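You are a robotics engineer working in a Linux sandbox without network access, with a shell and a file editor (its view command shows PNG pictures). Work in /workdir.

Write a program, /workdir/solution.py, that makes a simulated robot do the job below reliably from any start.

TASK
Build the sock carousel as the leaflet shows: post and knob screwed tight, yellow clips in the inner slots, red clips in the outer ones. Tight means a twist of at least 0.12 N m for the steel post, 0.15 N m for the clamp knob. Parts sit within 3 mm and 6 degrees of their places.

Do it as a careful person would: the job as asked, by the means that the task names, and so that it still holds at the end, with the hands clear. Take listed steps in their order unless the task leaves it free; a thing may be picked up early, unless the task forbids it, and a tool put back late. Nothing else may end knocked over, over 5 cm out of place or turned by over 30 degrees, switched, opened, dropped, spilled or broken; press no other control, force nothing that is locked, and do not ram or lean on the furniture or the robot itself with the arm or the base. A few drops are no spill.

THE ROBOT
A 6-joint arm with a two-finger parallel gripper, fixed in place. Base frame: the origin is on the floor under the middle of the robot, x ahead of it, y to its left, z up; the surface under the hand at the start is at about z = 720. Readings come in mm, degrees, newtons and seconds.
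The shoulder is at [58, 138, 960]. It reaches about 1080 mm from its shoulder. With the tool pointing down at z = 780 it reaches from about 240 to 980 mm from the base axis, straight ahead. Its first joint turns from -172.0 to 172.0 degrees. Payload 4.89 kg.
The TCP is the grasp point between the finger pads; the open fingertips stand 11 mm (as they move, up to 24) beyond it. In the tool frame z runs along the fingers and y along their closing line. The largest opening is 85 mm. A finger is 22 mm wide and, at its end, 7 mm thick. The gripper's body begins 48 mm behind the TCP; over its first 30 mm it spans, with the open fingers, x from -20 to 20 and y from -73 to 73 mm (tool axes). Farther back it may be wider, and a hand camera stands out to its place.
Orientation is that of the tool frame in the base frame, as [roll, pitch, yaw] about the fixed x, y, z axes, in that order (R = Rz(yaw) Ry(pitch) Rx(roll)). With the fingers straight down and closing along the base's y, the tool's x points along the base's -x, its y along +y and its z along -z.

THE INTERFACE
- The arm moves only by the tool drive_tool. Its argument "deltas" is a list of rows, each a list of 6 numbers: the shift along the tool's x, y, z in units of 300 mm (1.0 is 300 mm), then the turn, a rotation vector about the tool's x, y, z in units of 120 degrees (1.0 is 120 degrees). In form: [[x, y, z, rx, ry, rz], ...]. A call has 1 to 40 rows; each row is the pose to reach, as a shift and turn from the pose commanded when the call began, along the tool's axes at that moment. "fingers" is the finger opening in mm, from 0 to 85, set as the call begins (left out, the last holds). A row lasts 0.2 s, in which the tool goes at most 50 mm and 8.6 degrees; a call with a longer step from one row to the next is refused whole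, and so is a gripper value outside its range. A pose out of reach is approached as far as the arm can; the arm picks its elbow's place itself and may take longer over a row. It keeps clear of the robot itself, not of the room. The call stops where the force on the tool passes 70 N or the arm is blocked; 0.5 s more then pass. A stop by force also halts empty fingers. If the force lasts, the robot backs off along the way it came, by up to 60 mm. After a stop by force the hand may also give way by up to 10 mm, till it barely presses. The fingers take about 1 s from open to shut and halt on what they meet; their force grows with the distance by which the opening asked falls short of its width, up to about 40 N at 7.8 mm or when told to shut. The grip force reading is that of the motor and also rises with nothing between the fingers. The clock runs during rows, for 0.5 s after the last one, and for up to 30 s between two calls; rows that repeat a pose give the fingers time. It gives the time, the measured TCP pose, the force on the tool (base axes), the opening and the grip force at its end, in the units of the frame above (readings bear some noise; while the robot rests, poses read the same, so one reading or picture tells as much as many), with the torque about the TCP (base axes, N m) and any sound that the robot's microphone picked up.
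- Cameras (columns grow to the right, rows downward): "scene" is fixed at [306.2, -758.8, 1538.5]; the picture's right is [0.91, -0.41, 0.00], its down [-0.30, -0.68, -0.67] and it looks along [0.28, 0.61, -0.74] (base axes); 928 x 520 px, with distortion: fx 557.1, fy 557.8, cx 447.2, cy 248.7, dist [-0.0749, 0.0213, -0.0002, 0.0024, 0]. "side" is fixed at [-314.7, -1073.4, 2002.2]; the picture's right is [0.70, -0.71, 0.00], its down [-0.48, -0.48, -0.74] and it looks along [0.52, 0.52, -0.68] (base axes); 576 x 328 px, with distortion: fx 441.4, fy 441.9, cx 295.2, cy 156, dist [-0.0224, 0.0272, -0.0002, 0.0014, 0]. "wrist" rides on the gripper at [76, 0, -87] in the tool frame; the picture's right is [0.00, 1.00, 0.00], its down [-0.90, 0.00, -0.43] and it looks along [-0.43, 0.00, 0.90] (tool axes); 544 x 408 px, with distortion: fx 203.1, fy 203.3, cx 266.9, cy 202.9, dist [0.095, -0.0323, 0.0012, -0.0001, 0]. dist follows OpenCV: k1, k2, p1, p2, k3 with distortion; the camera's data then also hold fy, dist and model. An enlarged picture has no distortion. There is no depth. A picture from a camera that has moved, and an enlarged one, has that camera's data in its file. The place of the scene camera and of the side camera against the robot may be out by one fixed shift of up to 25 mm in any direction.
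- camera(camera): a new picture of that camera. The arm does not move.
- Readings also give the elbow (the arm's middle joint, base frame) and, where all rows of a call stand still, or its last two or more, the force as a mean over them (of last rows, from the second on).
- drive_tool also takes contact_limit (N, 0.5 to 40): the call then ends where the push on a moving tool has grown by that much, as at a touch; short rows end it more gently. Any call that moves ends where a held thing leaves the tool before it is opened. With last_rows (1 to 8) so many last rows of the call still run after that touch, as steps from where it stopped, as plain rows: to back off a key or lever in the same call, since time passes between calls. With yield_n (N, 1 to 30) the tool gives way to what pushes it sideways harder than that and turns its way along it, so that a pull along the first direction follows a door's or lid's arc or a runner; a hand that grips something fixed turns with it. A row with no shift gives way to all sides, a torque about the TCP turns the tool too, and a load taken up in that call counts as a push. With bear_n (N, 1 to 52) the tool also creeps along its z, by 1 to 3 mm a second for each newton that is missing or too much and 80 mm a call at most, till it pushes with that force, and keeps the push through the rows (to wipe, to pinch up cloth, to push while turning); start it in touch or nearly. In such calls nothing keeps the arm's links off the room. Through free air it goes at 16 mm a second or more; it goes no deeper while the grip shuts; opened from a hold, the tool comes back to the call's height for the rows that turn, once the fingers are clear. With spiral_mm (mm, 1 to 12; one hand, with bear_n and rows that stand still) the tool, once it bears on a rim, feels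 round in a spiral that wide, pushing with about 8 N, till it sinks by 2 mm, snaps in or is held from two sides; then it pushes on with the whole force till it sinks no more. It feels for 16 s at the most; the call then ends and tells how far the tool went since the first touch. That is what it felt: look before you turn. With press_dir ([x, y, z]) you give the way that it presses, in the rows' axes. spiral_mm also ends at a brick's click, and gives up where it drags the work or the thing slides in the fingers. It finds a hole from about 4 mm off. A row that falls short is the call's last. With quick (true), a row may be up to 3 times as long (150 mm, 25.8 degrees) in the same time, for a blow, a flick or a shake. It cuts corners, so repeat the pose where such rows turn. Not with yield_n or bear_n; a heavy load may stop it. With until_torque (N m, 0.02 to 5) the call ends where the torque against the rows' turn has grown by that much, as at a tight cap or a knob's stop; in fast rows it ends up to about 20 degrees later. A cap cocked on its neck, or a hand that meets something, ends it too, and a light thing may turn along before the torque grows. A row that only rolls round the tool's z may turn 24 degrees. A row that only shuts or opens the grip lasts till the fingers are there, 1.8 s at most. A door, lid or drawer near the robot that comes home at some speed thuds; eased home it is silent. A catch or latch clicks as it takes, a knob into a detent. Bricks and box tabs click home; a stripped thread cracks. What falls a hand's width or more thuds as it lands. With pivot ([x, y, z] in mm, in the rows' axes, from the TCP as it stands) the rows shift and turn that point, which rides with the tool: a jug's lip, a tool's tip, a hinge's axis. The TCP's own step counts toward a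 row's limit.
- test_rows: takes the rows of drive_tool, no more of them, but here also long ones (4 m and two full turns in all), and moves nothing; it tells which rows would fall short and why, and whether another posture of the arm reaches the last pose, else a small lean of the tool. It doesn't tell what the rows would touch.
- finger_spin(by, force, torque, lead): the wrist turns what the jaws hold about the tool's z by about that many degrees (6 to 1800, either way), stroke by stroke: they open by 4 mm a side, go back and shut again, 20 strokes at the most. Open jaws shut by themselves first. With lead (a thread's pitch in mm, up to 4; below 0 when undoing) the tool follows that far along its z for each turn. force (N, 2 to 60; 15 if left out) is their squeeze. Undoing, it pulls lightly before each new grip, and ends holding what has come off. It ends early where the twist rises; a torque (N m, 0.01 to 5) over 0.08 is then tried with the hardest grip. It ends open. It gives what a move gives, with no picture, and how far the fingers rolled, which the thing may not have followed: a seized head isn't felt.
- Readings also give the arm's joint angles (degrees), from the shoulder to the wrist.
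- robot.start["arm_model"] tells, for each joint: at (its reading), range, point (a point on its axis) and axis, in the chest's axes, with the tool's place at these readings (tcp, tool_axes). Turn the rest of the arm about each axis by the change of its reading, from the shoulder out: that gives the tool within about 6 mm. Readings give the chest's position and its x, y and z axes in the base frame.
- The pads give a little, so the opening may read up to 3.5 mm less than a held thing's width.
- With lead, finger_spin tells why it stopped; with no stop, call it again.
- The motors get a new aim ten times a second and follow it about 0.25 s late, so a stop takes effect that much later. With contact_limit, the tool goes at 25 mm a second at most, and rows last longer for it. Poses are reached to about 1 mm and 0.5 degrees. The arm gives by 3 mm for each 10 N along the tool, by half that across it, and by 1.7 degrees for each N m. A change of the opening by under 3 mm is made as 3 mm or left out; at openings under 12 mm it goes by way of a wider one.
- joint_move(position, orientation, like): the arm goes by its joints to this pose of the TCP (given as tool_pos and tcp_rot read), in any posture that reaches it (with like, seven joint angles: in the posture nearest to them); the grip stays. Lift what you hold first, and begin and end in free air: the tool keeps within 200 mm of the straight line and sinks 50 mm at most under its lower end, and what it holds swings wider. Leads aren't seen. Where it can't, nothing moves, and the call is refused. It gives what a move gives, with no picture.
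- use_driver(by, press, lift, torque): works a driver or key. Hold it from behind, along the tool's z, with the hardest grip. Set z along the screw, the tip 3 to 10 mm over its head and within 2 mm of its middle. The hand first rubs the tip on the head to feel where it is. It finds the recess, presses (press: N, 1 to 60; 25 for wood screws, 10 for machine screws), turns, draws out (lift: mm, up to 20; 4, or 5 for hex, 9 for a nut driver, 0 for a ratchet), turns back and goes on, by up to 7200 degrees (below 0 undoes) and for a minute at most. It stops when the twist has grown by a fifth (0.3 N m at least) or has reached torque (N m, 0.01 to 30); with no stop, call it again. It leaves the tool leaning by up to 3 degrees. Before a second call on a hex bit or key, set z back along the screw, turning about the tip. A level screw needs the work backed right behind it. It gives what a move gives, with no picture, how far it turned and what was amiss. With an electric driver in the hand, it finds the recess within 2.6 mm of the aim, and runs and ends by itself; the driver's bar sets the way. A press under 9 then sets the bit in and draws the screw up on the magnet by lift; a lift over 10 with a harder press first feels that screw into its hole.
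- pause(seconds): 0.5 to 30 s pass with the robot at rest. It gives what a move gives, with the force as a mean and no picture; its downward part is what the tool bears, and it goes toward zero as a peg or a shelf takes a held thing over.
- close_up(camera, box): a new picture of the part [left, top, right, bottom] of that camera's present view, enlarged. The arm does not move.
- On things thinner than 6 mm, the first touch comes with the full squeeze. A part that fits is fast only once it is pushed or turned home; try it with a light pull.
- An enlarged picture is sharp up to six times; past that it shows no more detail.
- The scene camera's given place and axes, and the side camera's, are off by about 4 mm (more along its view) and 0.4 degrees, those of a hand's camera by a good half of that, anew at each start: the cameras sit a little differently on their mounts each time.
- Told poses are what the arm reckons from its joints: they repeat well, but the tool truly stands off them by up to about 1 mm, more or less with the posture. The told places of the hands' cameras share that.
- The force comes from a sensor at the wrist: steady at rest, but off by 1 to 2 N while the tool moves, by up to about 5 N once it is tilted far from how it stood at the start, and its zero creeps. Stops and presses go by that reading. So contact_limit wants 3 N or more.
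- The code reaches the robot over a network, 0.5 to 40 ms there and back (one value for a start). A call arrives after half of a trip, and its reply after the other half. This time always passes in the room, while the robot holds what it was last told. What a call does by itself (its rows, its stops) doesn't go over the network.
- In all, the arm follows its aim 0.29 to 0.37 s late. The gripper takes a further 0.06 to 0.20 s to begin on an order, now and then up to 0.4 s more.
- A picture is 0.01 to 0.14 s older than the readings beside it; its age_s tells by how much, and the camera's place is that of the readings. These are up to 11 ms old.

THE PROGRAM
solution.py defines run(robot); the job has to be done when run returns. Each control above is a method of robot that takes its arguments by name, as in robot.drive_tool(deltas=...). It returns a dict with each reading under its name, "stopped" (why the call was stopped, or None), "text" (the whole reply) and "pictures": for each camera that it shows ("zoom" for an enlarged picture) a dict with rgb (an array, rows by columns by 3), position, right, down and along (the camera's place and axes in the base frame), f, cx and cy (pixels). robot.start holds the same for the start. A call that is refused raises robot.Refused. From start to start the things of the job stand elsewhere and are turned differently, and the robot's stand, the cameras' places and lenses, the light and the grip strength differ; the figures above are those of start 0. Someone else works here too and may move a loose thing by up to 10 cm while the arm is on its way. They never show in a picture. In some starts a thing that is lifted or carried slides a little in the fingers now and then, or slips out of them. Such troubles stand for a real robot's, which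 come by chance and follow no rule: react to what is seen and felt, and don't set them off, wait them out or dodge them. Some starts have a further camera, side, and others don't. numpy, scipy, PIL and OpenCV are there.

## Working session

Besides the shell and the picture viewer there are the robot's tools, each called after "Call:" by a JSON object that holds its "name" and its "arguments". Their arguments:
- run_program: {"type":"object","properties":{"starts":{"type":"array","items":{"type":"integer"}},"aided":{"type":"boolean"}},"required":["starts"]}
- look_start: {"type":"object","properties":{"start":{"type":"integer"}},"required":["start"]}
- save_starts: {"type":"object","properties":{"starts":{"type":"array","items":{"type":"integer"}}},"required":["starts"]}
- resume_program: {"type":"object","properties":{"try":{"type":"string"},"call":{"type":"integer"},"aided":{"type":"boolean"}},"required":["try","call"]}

Start 0 reads:
time_s: 0.0
tool_pos: [535.6, 140.5, 1060.1]
tcp_rot: [-180.0, 0.0, 179.9]
ft_force: [0.0, 0.0, 0.0]
torque: [0.0, 0.0, 0.0]
finger_gap: 85.3
finger_force: 0.1
joint angles: [0.8, -0.8, 0.0, 103.0, 102.2, 90.0, 0.9]
elbow: [54.1, 7.0, 1385.0]
chest position: [0.0, -0.2, 960.1]
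chest axes: [[1.0, -0.0004, 0.0], [0.0004, 1.0, 0.0], [0.0, 0.0, 1.0]]
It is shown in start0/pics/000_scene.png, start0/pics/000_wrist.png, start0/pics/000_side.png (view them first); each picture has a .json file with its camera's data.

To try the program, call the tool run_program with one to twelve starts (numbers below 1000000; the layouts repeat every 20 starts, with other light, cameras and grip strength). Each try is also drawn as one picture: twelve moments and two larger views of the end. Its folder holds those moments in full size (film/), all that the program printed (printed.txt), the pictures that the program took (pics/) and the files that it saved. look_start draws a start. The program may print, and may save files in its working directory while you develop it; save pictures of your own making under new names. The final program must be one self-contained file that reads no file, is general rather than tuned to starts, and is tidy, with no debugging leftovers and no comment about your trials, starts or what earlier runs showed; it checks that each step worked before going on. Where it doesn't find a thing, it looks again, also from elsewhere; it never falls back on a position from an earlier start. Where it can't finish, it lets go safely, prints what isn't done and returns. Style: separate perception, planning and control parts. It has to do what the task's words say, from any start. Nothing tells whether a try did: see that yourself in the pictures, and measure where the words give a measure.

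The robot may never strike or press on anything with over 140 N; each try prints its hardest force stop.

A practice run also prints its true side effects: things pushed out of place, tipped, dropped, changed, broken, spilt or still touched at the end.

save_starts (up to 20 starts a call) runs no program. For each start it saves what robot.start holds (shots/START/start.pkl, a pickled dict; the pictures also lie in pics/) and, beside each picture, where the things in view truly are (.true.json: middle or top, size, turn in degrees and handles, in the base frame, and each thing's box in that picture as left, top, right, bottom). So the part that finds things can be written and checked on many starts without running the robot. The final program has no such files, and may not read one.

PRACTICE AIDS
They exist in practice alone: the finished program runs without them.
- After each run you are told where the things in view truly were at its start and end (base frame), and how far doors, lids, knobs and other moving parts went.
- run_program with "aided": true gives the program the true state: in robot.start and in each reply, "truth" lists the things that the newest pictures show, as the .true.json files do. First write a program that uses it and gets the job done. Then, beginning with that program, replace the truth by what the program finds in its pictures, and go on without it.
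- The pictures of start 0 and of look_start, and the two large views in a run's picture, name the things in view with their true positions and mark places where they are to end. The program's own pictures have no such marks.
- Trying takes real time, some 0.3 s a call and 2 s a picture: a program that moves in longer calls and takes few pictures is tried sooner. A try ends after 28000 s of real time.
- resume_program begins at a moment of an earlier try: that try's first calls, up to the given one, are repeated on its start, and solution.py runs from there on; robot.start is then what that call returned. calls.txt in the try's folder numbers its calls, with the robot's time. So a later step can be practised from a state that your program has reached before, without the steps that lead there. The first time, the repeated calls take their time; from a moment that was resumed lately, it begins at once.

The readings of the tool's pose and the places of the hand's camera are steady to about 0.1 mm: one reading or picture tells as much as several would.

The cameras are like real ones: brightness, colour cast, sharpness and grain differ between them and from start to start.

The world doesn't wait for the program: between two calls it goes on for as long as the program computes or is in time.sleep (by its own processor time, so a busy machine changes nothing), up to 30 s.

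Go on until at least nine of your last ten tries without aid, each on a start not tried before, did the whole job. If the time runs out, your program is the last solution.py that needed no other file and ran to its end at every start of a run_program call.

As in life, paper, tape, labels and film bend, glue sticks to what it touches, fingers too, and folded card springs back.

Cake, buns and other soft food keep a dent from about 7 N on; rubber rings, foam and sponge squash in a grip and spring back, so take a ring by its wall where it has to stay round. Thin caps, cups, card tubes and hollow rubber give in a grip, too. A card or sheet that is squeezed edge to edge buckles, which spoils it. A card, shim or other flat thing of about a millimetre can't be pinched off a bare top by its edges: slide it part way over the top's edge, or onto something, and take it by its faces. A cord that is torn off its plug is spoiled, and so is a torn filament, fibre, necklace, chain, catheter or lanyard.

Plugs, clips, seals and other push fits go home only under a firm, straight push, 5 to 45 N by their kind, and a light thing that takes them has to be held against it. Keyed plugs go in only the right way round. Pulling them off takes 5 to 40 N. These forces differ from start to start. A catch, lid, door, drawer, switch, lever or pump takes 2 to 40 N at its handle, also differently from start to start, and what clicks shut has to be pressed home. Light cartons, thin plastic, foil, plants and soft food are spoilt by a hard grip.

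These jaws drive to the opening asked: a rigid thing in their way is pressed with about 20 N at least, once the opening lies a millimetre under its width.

```bash
cd /workdir; ls -laR . | head -50; cat start0/pics/*.json; nproc; free -g; python3 -c "import numpy, scipy, cv2, sys; print(numpy.__version__, scipy.__version__, cv2.__version__, sys.version)"
```

```text
.:
total 16
drwxr-xr-x  4 agent agent 4096 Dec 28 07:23 .
drwxr-xr-x 22 root  root  4096 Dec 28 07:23 ..
drwxr-xr-x  2 agent agent 4096 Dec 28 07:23 pics
drwxr-xr-x  3 agent agent 4096 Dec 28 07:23 start0

./pics:
total 8
drwxr-xr-x 2 agent agent 4096 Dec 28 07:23 .
drwxr-xr-x 4 agent agent 4096 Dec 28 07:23 ..

./start0:
total 12
drwxr-xr-x 3 agent agent 4096 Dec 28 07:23 .
drwxr-xr-x 4 agent agent 4096 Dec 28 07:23 ..
drwxr-xr-x 2 agent agent 4096 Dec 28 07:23 pics

./start0/pics:
total 1276
drwxr-xr-x 2 agent agent   4096 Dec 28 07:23 .
drwxr-xr-x 3 agent agent   4096 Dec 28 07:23 ..
-rw-r--r-- 1 agent agent    274 Jan  1  1970 000_scene.json
-rw-r--r-- 1 agent agent 664153 Jan  1  1970 000_scene.png
-rw-r--r-- 1 agent agent    278 Jan  1  1970 000_side.json
-rw-r--r-- 1 agent agent 296842 Jan  1  1970 000_side.png
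-rw-r--r-- 1 agent agent    270 Jan  1  1970 000_wrist.json
-rw-r--r-- 1 agent agent 318103 Jan  1  1970 000_wrist.png
{"position": [306.2, -758.8, 1538.5], "right": [0.9114, -0.4115, 0.0], "down": [-0.3049, -0.6753, -0.6715], "along": [0.2763, 0.612, -0.741], "f": 557.1, "cx": 447.2, "cy": 248.7, "fy": 557.8, "dist": [-0.0749, 0.0213, -0.0002, 0.0024, 0], "model": "radial", "age_s": 0.109}{"position": [-314.7, -1073.4, 2002.2], "right": [0.7018, -0.7124, 0.0], "down": [-0.4827, -0.4755, -0.7355], "along": [0.5239, 0.5161, -0.6776], "f": 441.4, "cx": 295.2, "cy": 156.0, "fy": 441.9, "dist": [-0.0224, 0.0272, -0.0002, 0.0014, 0], "model": "radial", "age_s": 0.107}{"position": [459.2, 140.6, 1146.2], "right": [0.0025, 1.0, 0.0018], "down": [0.9021, -0.003, 0.4315], "along": [0.4315, 0.0006, -0.9021], "f": 203.1, "cx": 266.9, "cy": 202.9, "fy": 203.3, "dist": [0.095, -0.0323, 0.0012, -0.0001, 0], "model": "radial", "age_s": 0.037}2
               total        used        free      shared  buff/cache   available
Mem:               3           0           3           0           0           3
Swap:              0           0           0
2.3.5 1.16.1 4.12.0 3.13.15 (main, Aug  5 2026, 12:25:43) [GCC 15.3.0]
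```

View /workdir/start0/pics/000_scene.png

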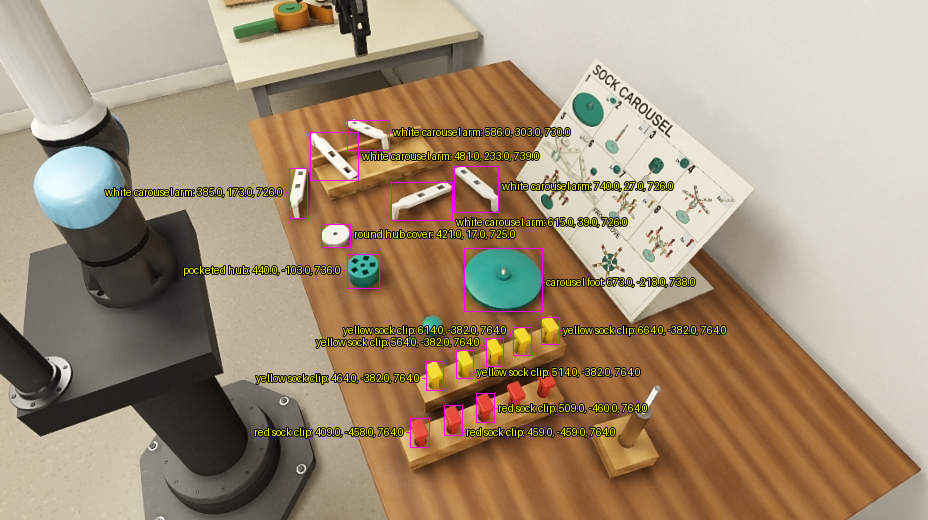

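View /workdir/start0/pics/000_wrist.png

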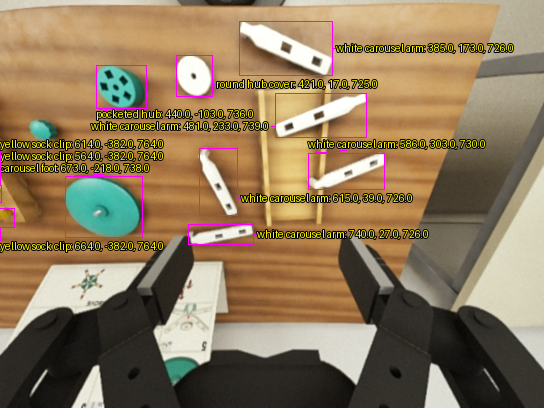

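View /workdir/start0/pics/000_side.png

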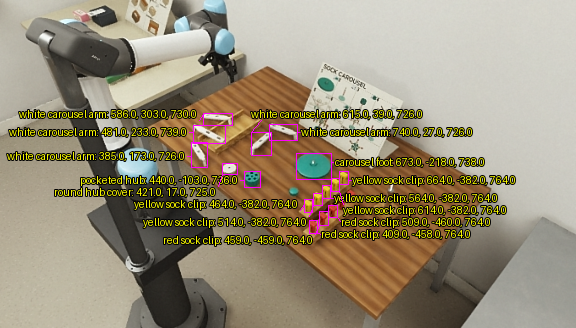

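Call:
{"name": "save_starts", "arguments": {"starts": [0,1,2,3,4,5,6,7,8,9,10,11,12,13,14,15,16,17,18,19]}}

```text
shots/0: start.pkl, pics/000_scene.true.json, pics/000_wrist.true.json, pics/000_side.true.json
shots/1: start.pkl, pics/000_scene.true.json, pics/000_wrist.true.json, pics/000_side.true.json
shots/2: start.pkl, pics/000_scene.true.json, pics/000_wrist.true.json, pics/000_side.true.json
shots/3: start.pkl, pics/000_scene.true.json, pics/000_wrist.true.json, pics/000_side.true.json
shots/4: start.pkl, pics/000_scene.true.json, pics/000_wrist.true.json, pics/000_side.true.json
shots/5: start.pkl, pics/000_scene.true.json, pics/000_wrist.true.json, pics/000_side.true.json
shots/6: start.pkl, pics/000_scene.true.json, pics/000_wrist.true.json, pics/000_side.true.json
shots/7: start.pkl, pics/000_scene.true.json, pics/000_wrist.true.json, pics/000_side.true.json
shots/8: start.pkl, pics/000_scene.true.json, pics/000_wrist.true.json, pics/000_side.true.json
shots/9: start.pkl, pics/000_scene.true.json, pics/000_wrist.true.json, pics/000_side.true.json
shots/10: start.pkl, pics/000_scene.true.json, pics/000_wrist.true.json, pics/000_side.true.json
shots/11: start.pkl, pics/000_scene.true.json, pics/000_wrist.true.json, pics/000_side.true.json
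shots/12: start.pkl, pics/000_scene.true.json, pics/000_wrist.true.json, pics/000_side.true.json
shots/13: start.pkl, pics/000_scene.true.json, pics/000_wrist.true.json, pics/000_side.true.json
shots/14: start.pkl, pics/000_scene.true.json, pics/000_wrist.true.json, pics/000_side.true.json
shots/15: start.pkl, pics/000_scene.true.json, pics/000_wrist.true.json, pics/000_side.true.json
shots/16: start.pkl, pics/000_scene.true.json, pics/000_wrist.true.json, pics/000_side.true.json
shots/17: start.pkl, pics/000_scene.true.json, pics/000_wrist.true.json, pics/000_side.true.json
shots/18: start.pkl, pics/000_scene.true.json, pics/000_wrist.true.json, pics/000_side.true.json
shots/19: start.pkl, pics/000_scene.true.json, pics/000_wrist.true.json, pics/000_side.true.json
```

```bash
cd /workdir; ls -la shots/0 shots/0/pics; cat shots/0/pics/000_scene.true.json | head -c 6000; echo; python3 -c "
import pickle
s=pickle.load(open('shots/0/start.pkl','rb'))
for k,v in s.items():
    if k=='pictures':
        for c,p in v.items(): print(c,{a:(b.shape if a=='rgb' else b) for a,b in p.items()})
    else: print(k,':',v)
"
```

```text
shots/0:
total 2636
drwxr-xr-x  3 agent agent    4096 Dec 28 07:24 .
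drwxr-xr-x 22 agent agent    4096 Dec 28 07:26 ..
drwxr-xr-x  2 agent agent    4096 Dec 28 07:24 pics
-rw-r--r--  1 agent agent 2683683 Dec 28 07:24 start.pkl

shots/0/pics:
total 1272
drwxr-xr-x 2 agent agent   4096 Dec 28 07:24 .
drwxr-xr-x 3 agent agent   4096 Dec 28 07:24 ..
-rw-r--r-- 1 agent agent    274 Jan  1  1970 000_scene.json
-rw-r--r-- 1 agent agent 668163 Jan  1  1970 000_scene.png
-rw-r--r-- 1 agent agent   2836 Jan  1  1970 000_scene.true.json
-rw-r--r-- 1 agent agent    278 Jan  1  1970 000_side.json
-rw-r--r-- 1 agent agent 286429 Jan  1  1970 000_side.png
-rw-r--r-- 1 agent agent   2836 Jan  1  1970 000_side.true.json
-rw-r--r-- 1 agent agent    270 Jan  1  1970 000_wrist.json
-rw-r--r-- 1 agent agent 308489 Jan  1  1970 000_wrist.png
-rw-r--r-- 1 agent agent   2680 Jan  1  1970 000_wrist.true.json
{"time_s": 0.0, "things": [{"name": "carousel foot", "centre": [673.0, -218.0, 738.0], "size": [144.0, 144.0, 36.0], "yaw": -30.0, "tilt": 0, "foot_top_z": [720.0, 756.0], "box": [464, 248, 542, 311]}, {"name": "pocketed hub", "centre": [440.0, -103.0, 736.0], "size": [58.0, 58.0, 32.0], "yaw": -111.0, "tilt": 0, "foot_top_z": [720.0, 752.0], "box": [347, 254, 379, 288]}, {"name": "white carousel arm", "centre": [385.0, 173.0, 726.0], "size": [151.0, 24.0, 36.0], "yaw": 72.0, "tilt": 10, "foot_top_z": [694.0, 757.0], "box": [289, 168, 307, 218]}, {"name": "white carousel arm", "centre": [481.0, 233.0, 739.0], "size": [151.0, 24.0, 36.0], "yaw": -69.0, "tilt": 16, "foot_top_z": [701.0, 778.0], "box": [310, 132, 358, 180]}, {"name": "white carousel arm", "centre": [740.0, 27.0, 726.0], "size": [151.0, 24.0, 36.0], "yaw": 95.0, "tilt": 10, "foot_top_z": [694.0, 757.0], "box": [454, 166, 498, 212]}, {"name": "white carousel arm", "centre": [615.0, 39.0, 726.0],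 "size": [151.0, 24.0, 36.0], "yaw": 17.0, "tilt": 10, "foot_top_z": [694.0, 757.0], "box": [391, 182, 452, 220]}, {"name": "white carousel arm", "centre": [586.0, 303.0, 730.0], "size": [151.0, 24.0, 36.0], "yaw": 108.0, "tilt": 14, "foot_top_z": [695.0, 766.0], "box": [347, 120, 389, 150]}, {"name": "round hub cover", "centre": [421.0, 17.0, 725.0], "size": [56.0, 56.0, 10.0], "yaw": 33.0, "tilt": 0, "foot_top_z": [720.0, 730.0], "box": [321, 224, 350, 247]}, {"name": "yellow sock clip", "centre": [464.0, -382.0, 764.0], "size": [26.0, 18.0, 76.0], "yaw": -90.0, "tilt": 0, "foot_top_z": [726.0, 802.0], "box": [426, 361, 443, 390]}, {"name": "yellow sock clip", "centre": [514.0, -382.0, 764.0], "size": [26.0, 18.0, 76.0], "yaw": -90.0, "tilt": 0, "foot_top_z": [726.0, 802.0], "box": [456, 350, 473, 378]}, {"name": "yellow sock clip", "centre": [564.0, -382.0, 764.0], "size": [26.0, 18.0, 76.0], "yaw": -90.0, "tilt": 0, "foot_top_z": [726.0, 802.0], "box": [486, 338, 503, 366]}, {"name": "yellow sock clip", "centre": [614.0, -382.0, 764.0], "size": [26.0, 18.0, 76.0], "yaw": -90.0, "tilt": 0, "foot_top_z": [726.0, 802.0], "box": [513, 327, 531, 355]}, {"name": "yellow sock clip", "centre": [664.0, -382.0, 764.0], "size": [26.0, 18.0, 76.0], "yaw": -90.0, "tilt": 0, "foot_top_z": [726.0, 802.0], "box": [541, 317, 559, 344]}, {"name": "red sock clip", "centre": [409.0, -458.0, 764.0], "size": [26.0, 18.0, 76.0], "yaw": -91.0, "tilt": 0, "foot_top_z": [726.0, 802.0], "box": [410, 418, 429, 447]}, {"name": "red sock clip", "centre": [459.0, -459.0, 764.0], "size": [26.0, 18.0, 76.0], "yaw": -91.0, "tilt": 0, "foot_top_z": [726.0, 802.0], "box": [444, 405, 462, 435]}, {"name": "red sock clip", "centre": [509.0, -460.0, 764.0], "size": [26.0, 18.0, 76.0], "yaw": -91.0, "tilt":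 0, "foot_top_z": [726.0, 802.0], "box": [476, 393, 494, 422]}]}
stopped : None
text : time_s: 0.0
tool_pos: [535.6, 140.5, 1060.1]
tcp_rot: [-180.0, 0.0, 179.9]
ft_force: [0.0, 0.0, 0.0]
torque: [0.0, 0.0, 0.0]
finger_gap: 85.3
finger_force: 0.1
joint angles: [0.8, -0.8, 0.0, 103.0, 102.2, 90.0, 0.9]
elbow: [54.1, 7.0, 1385.0]
chest position: [0.0, -0.2, 960.1]
chest axes: [[1.0, -0.0004, 0.0], [0.0004, 1.0, 0.0], [0.0, 0.0, 1.0]]
time_s : 0.0
tool_pos : [535.6, 140.5, 1060.1]
tcp_rot : [-180.0, 0.0, 179.9]
ft_force : [0.0, 0.0, 0.0]
torque : [0.0, 0.0, 0.0]
finger_gap : 85.3
finger_force : 0.1
joint angles : [0.8, -0.8, 0.0, 103.0, 102.2, 90.0, 0.9]
elbow : [54.1, 7.0, 1385.0]
chest position : [0.0, -0.2, 960.1]
chest axes : [[1.0, -0.0004, 0.0], [0.0004, 1.0, 0.0], [0.0, 0.0, 1.0]]
scene {'position': array([ 306.2, -758.8, 1538.5]), 'right': array([ 0.9114, -0.4115,  0.    ]), 'down': array([-0.3049, -0.6753, -0.6715]), 'along': array([ 0.2763,  0.612 , -0.741 ]), 'f': 557.1, 'cx': 447.2, 'cy': 248.7, 'fy': 557.8, 'dist': array([-0.0749,  0.0213, -0.0002,  0.0024,  0.    ]), 'model': 'radial', 'age_s': 0.109, 'rgb': (520, 928, 3)}
wrist {'position': array([ 459.2,  140.6, 1146.2]), 'right': array([0.0025, 1.    , 0.0018]), 'down': array([ 0.9021, -0.003 ,  0.4315]), 'along': array([ 4.315e-01,  6.000e-04, -9.021e-01]), 'f': 203.1, 'cx': 266.9, 'cy': 202.9, 'fy': 203.3, 'dist': array([ 0.095 , -0.0323,  0.0012, -0.0001,  0.    ]), 'model': 'radial', 'age_s': 0.037, 'rgb': (408, 544, 3)}
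side {'position': array([ -314.7, -1073.4,  2002.2]), 'right': array([ 0.7018, -0.7124,  0.    ]), 'down': array([-0.4827, -0.4755, -0.7355]), 'along': array([ 0.5239,  0.5161, -0.6776]), 'f': 441.4, 'cx': 295.2, 'cy': 156.0, 'fy': 441.9, 'dist': array([-0.0224,  0.0272, -0.0002,  0.0014,  0.    ]), 'model': 'radial', 'age_s': 0.107, 'rgb': (328, 576, 3)}
arm_model : {'at': [0.81, -0.78, 0.0, 102.97, 102.2, 90.02, 0.89], 'range': [[-170.0, 170.0], [-95.0, 112.0], [0.0, 0.0], [2.0, 164.0], [-66.0, 273.0], [-170.0, 170.0], [-175.0, 175.0]], 'point': [[60.0, 0.0, 0.0], [58.1, 138.0, 0.0], [58.1, 138.0, 0.0], [54.1, 6.9, 425.0], [437.3, 12.3, 342.2], [435.5, 139.3, 342.2], [535.5, 140.7, 242.2]], 'axis': [[0.0, 0.0, 1.0], [-0.0141, 0.9999, 0.0], [0.0, 0.0, 0.0], [-0.0141, 0.9999, 0.0], [0.0141, -0.9999, 0.0], [-0.9999, -0.0141, -0.0002], [0.0002, -0.0004, -1.0]], 'slides': [False, False, False, False, False, False, False], 'tcp': [535.5, 140.6, 100.2], 'tool_axes': [[-1.0, 0.0015, -0.0002], [0.0015, 1.0, -0.0004], [0.0002, -0.0004, -1.0]]}
```

View /workdir/shots/0/pics/000_scene.png

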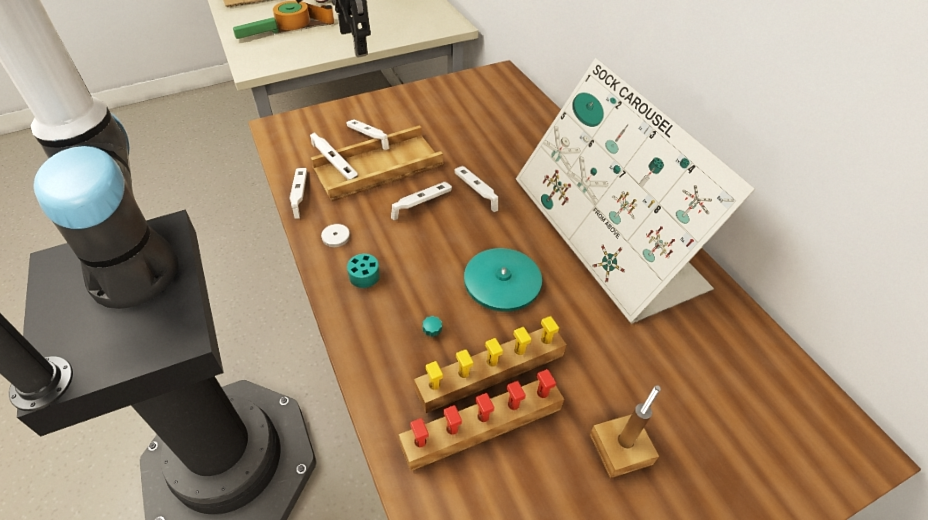

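```bash
cd /workdir; mkdir -p dev; cat > dev/mont.py <<'E'
import sys,cv2,numpy as np
def mont(files,cols,scale,out,labels=None):
    ims=[cv2.imread(f) if isinstance(f,str) else f for f in files]
    ims=[cv2.resize(i,None,fx=scale,fy=scale,interpolation=cv2.INTER_AREA if scale<1 else cv2.INTER_CUBIC) for i in ims]
    h=max(i.shape[0] for i in ims);w=max(i.shape[1] for i in ims)
    rows=(len(ims)+cols-1)//cols
    M=np.zeros((rows*h,cols*w,3),np.uint8)
    for k,i in enumerate(ims):
        M[k//cols*h:k//cols*h+i.shape[0],k%cols*w:k%cols*w+i.shape[1]]=i
        if labels: cv2.putText(M,str(labels[k]),(k%cols*w+5,k//cols*h+20),0,0.7,(255,0,255),2)
    cv2.imwrite(out,M)
if __name__=='__main__':
    mont(sys.argv[4:],int(sys.argv[2]),float(sys.argv[3]),sys.argv[1],[f.split('/')[-1][:-4] for f in sys.argv[4:]])
E
python3 -c "
import sys; sys.path.insert(0,'dev')
from mont import mont
mont([f'shots/{i}/pics/000_scene.png' for i in range(1,10)],3,0.7,'dev/m1.png',list(range(1,10)))
mont([f'shots/{i}/pics/000_scene.png' for i in range(10,20)],3,0.7,'dev/m2.png',list(range(10,20)))
import pickle
for i in range(20):
    s=pickle.load(open(f'shots/{i}/start.pkl','rb'))
    print(i,s['tool_pos'],s['tcp_rot'],s['chest position'],s['joint angles'],s['pictures']['scene']['position'],round(s['pictures']['scene']['f']),round(s['pictures']['wrist']['f']), s['pictures']['wrist']['rgb'].shape, list(s['pictures']))
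"
```

```text
0 [535.6, 140.5, 1060.1] [-180.0, 0.0, 179.9] [0.0, -0.2, 960.1] [0.8, -0.8, 0.0, 103.0, 102.2, 90.0, 0.9] [ 306.2 -758.8 1538.5] 557 203 (408, 544, 3) ['scene', 'wrist', 'side']
1 [513.0, -349.1, 1034.3] [-180.0, 0.1, -180.0] [-0.0, -0.1, 960.0] [-51.2, 10.4, 0.0, 94.6, 105.1, 90.0, -51.2] [ 170.4  807.6 1628. ] 672 203 (408, 544, 3) ['scene', 'wrist', 'side']
2 [450.4, -29.1, 1026.3] [-180.0, 0.0, 180.0] [-0.0, 0.1, 960.0] [-24.3, -15.1, 0.0, 120.2, 105.1, 90.0, -24.3] [ 164.9 -543.4 1612.8] 553 203 (408, 544, 3) ['scene', 'wrist', 'side']
3 [548.5, 115.0, 994.3] [180.0, 0.0, -180.0] [-0.3, 0.0, 960.1] [-2.2, 2.8, 0.0, 109.4, 112.2, 90.0, -2.2] [ 315.8 -617.9 1564.5] 583 203 (408, 544, 3) ['scene', 'wrist', 'side']
4 [391.6, -491.0, 1028.6] [-179.9, 0.0, -179.9] [0.2, -0.1, 960.2] [-69.0, 13.4, 0.0, 91.8, 105.3, 90.1, -69.1] [ 125.3  518.3 1401.3] 580 203 (408, 544, 3) ['scene', 'wrist', 'side']
5 [540.0, -102.8, 970.8] [180.0, 0.0, 180.0] [-0.1, 0.1, 960.0] [-27.9, 2.7, 0.0, 113.3, 116.0, 90.0, -27.9] [  335.4 -1167.   1706.3] 672 203 (408, 544, 3) ['scene', 'wrist', 'side']
6 [558.5, 44.9, 1049.9] [-180.0, 0.0, 180.0] [-0.2, 0.1, 959.9] [-10.4, 0.2, 0.0, 103.5, 103.7, 90.0, -10.4] [ 253.4 -872.7 1889.2] 672 203 (408, 544, 3) ['scene', 'wrist', 'side']
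7 [568.2, -17.4, 977.1] [180.0, 0.0, 180.0] [-0.0, -0.1, 959.9] [-17.2, 4.7, 0.0, 110.1, 114.8, 90.0, -17.2] [ 123.6 -709.3 1658.2] 651 203 (408, 544, 3) ['scene', 'wrist', 'side']
8 [541.6, 143.6, 1055.5] [179.9, 0.0, -180.0] [0.1, -0.3, 960.0] [1.1, 0.3, 0.0, 102.6, 102.9, 89.9, 1.1] [   70.  -1312.3  2006.5] 672 203 (408, 544, 3) ['scene', 'wrist', 'side']
9 [596.0, 93.6, 1046.3] [180.0, 0.0, -180.0] [-0.1, 0.1, 960.2] [-4.3, 6.3, 0.0, 97.5, 103.8, 90.0, -4.3] [  403.6 -1209.4  1596.5] 672 203 (408, 544, 3) ['scene', 'wrist', 'side']
10 [277.8, -511.1, 975.8] [180.0, 0.0, 180.0] [-0.1, -0.1, 960.0] [-80.9, 11.0, 0.0, 103.0, 114.0, 90.0, -80.9] [ -16.5  818.7 1765.7] 672 203 (408, 544, 3) ['scene', 'wrist', 'side']
11 [512.1, 42.4, 977.0] [179.8, 0.1, -180.0] [0.2, 0.1, 960.0] [-11.9, -3.0, 0.0, 117.9, 115.0, 89.8, -11.9] [ 521.4 -803.1 1537.6] 544 203 (408, 544, 3) ['scene', 'wrist', 'side']
12 [375.7, -357.6, 1066.5] [-180.0, 0.0, 180.0] [0.1, -0.1, 960.0] [-64.9, -3.6, 0.0, 104.7, 101.1, 90.0, -64.9] [ 304.4 -935.5 1730.9] 672 203 (408, 544, 3) ['scene', 'wrist', 'side']
13 [592.6, -98.3, 996.0] [179.9, -0.1, 180.0] [-0.1, 0.0, 960.0] [-24.8, 8.1, 0.0, 103.1, 111.1, 90.0, -24.8] [ 396.4 -714.4 1590.1] 578 203 (408, 544, 3) ['scene', 'wrist', 'side']
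14 [471.3, -139.6, 1050.2] [180.0, 0.0, 179.9] [-0.1, 0.1, 960.2] [-36.7, -9.3, 0.0, 112.2, 102.9, 90.0, -36.6] [ 460.8 -678.8 1643.3] 497 203 (408, 544, 3) ['scene', 'wrist', 'side']
15 [185.1, -401.8, 997.8] [-179.9, 0.0, -180.0] [-0.1, 0.0, 960.3] [-91.2, -9.1, 0.0, 120.0, 111.0, 90.0, -91.3] [ 420.7 -889.4 1351.9] 662 203 (408, 544, 3) ['scene', 'wrist', 'side']
16 [439.9, -393.4, 993.6] [-179.9, 0.1, -179.9] [-0.0, 0.0, 960.1] [-60.2, 8.8, 0.0, 102.8, 111.7, 90.0, -60.3] [ 268.4  567.3 1471.2] 504 203 (408, 544, 3) ['scene', 'wrist', 'side']
17 [543.2, 137.7, 1034.2] [-180.0, 0.0, 179.9] [0.1, 0.1, 960.0] [0.5, 1.0, 0.0, 105.0, 106.0, 90.0, 0.6] [ 114.2 -662.7 1493.2] 677 203 (408, 544, 3) ['scene', 'wrist', 'side']
18 [496.3, -260.2, 1026.2] [180.0, 0.0, -180.0] [-0.2, 0.1, 960.0] [-46.1, 2.1, 0.0, 105.2, 107.3, 90.0, -46.1] [ 565.8 -863.6 1479.1] 574 203 (408, 544, 3) ['scene', 'wrist', 'side']
19 [395.1, 266.6, 1065.2] [-180.0, 0.0, 180.0] [-0.3, -0.0, 960.1] [20.3, -10.7, 0.0, 111.0, 100.3, 90.0, 20.3] [ 293.1 -496.5 1678.7] 543 203 (408, 544, 3) ['scene', 'wrist', 'side']
```

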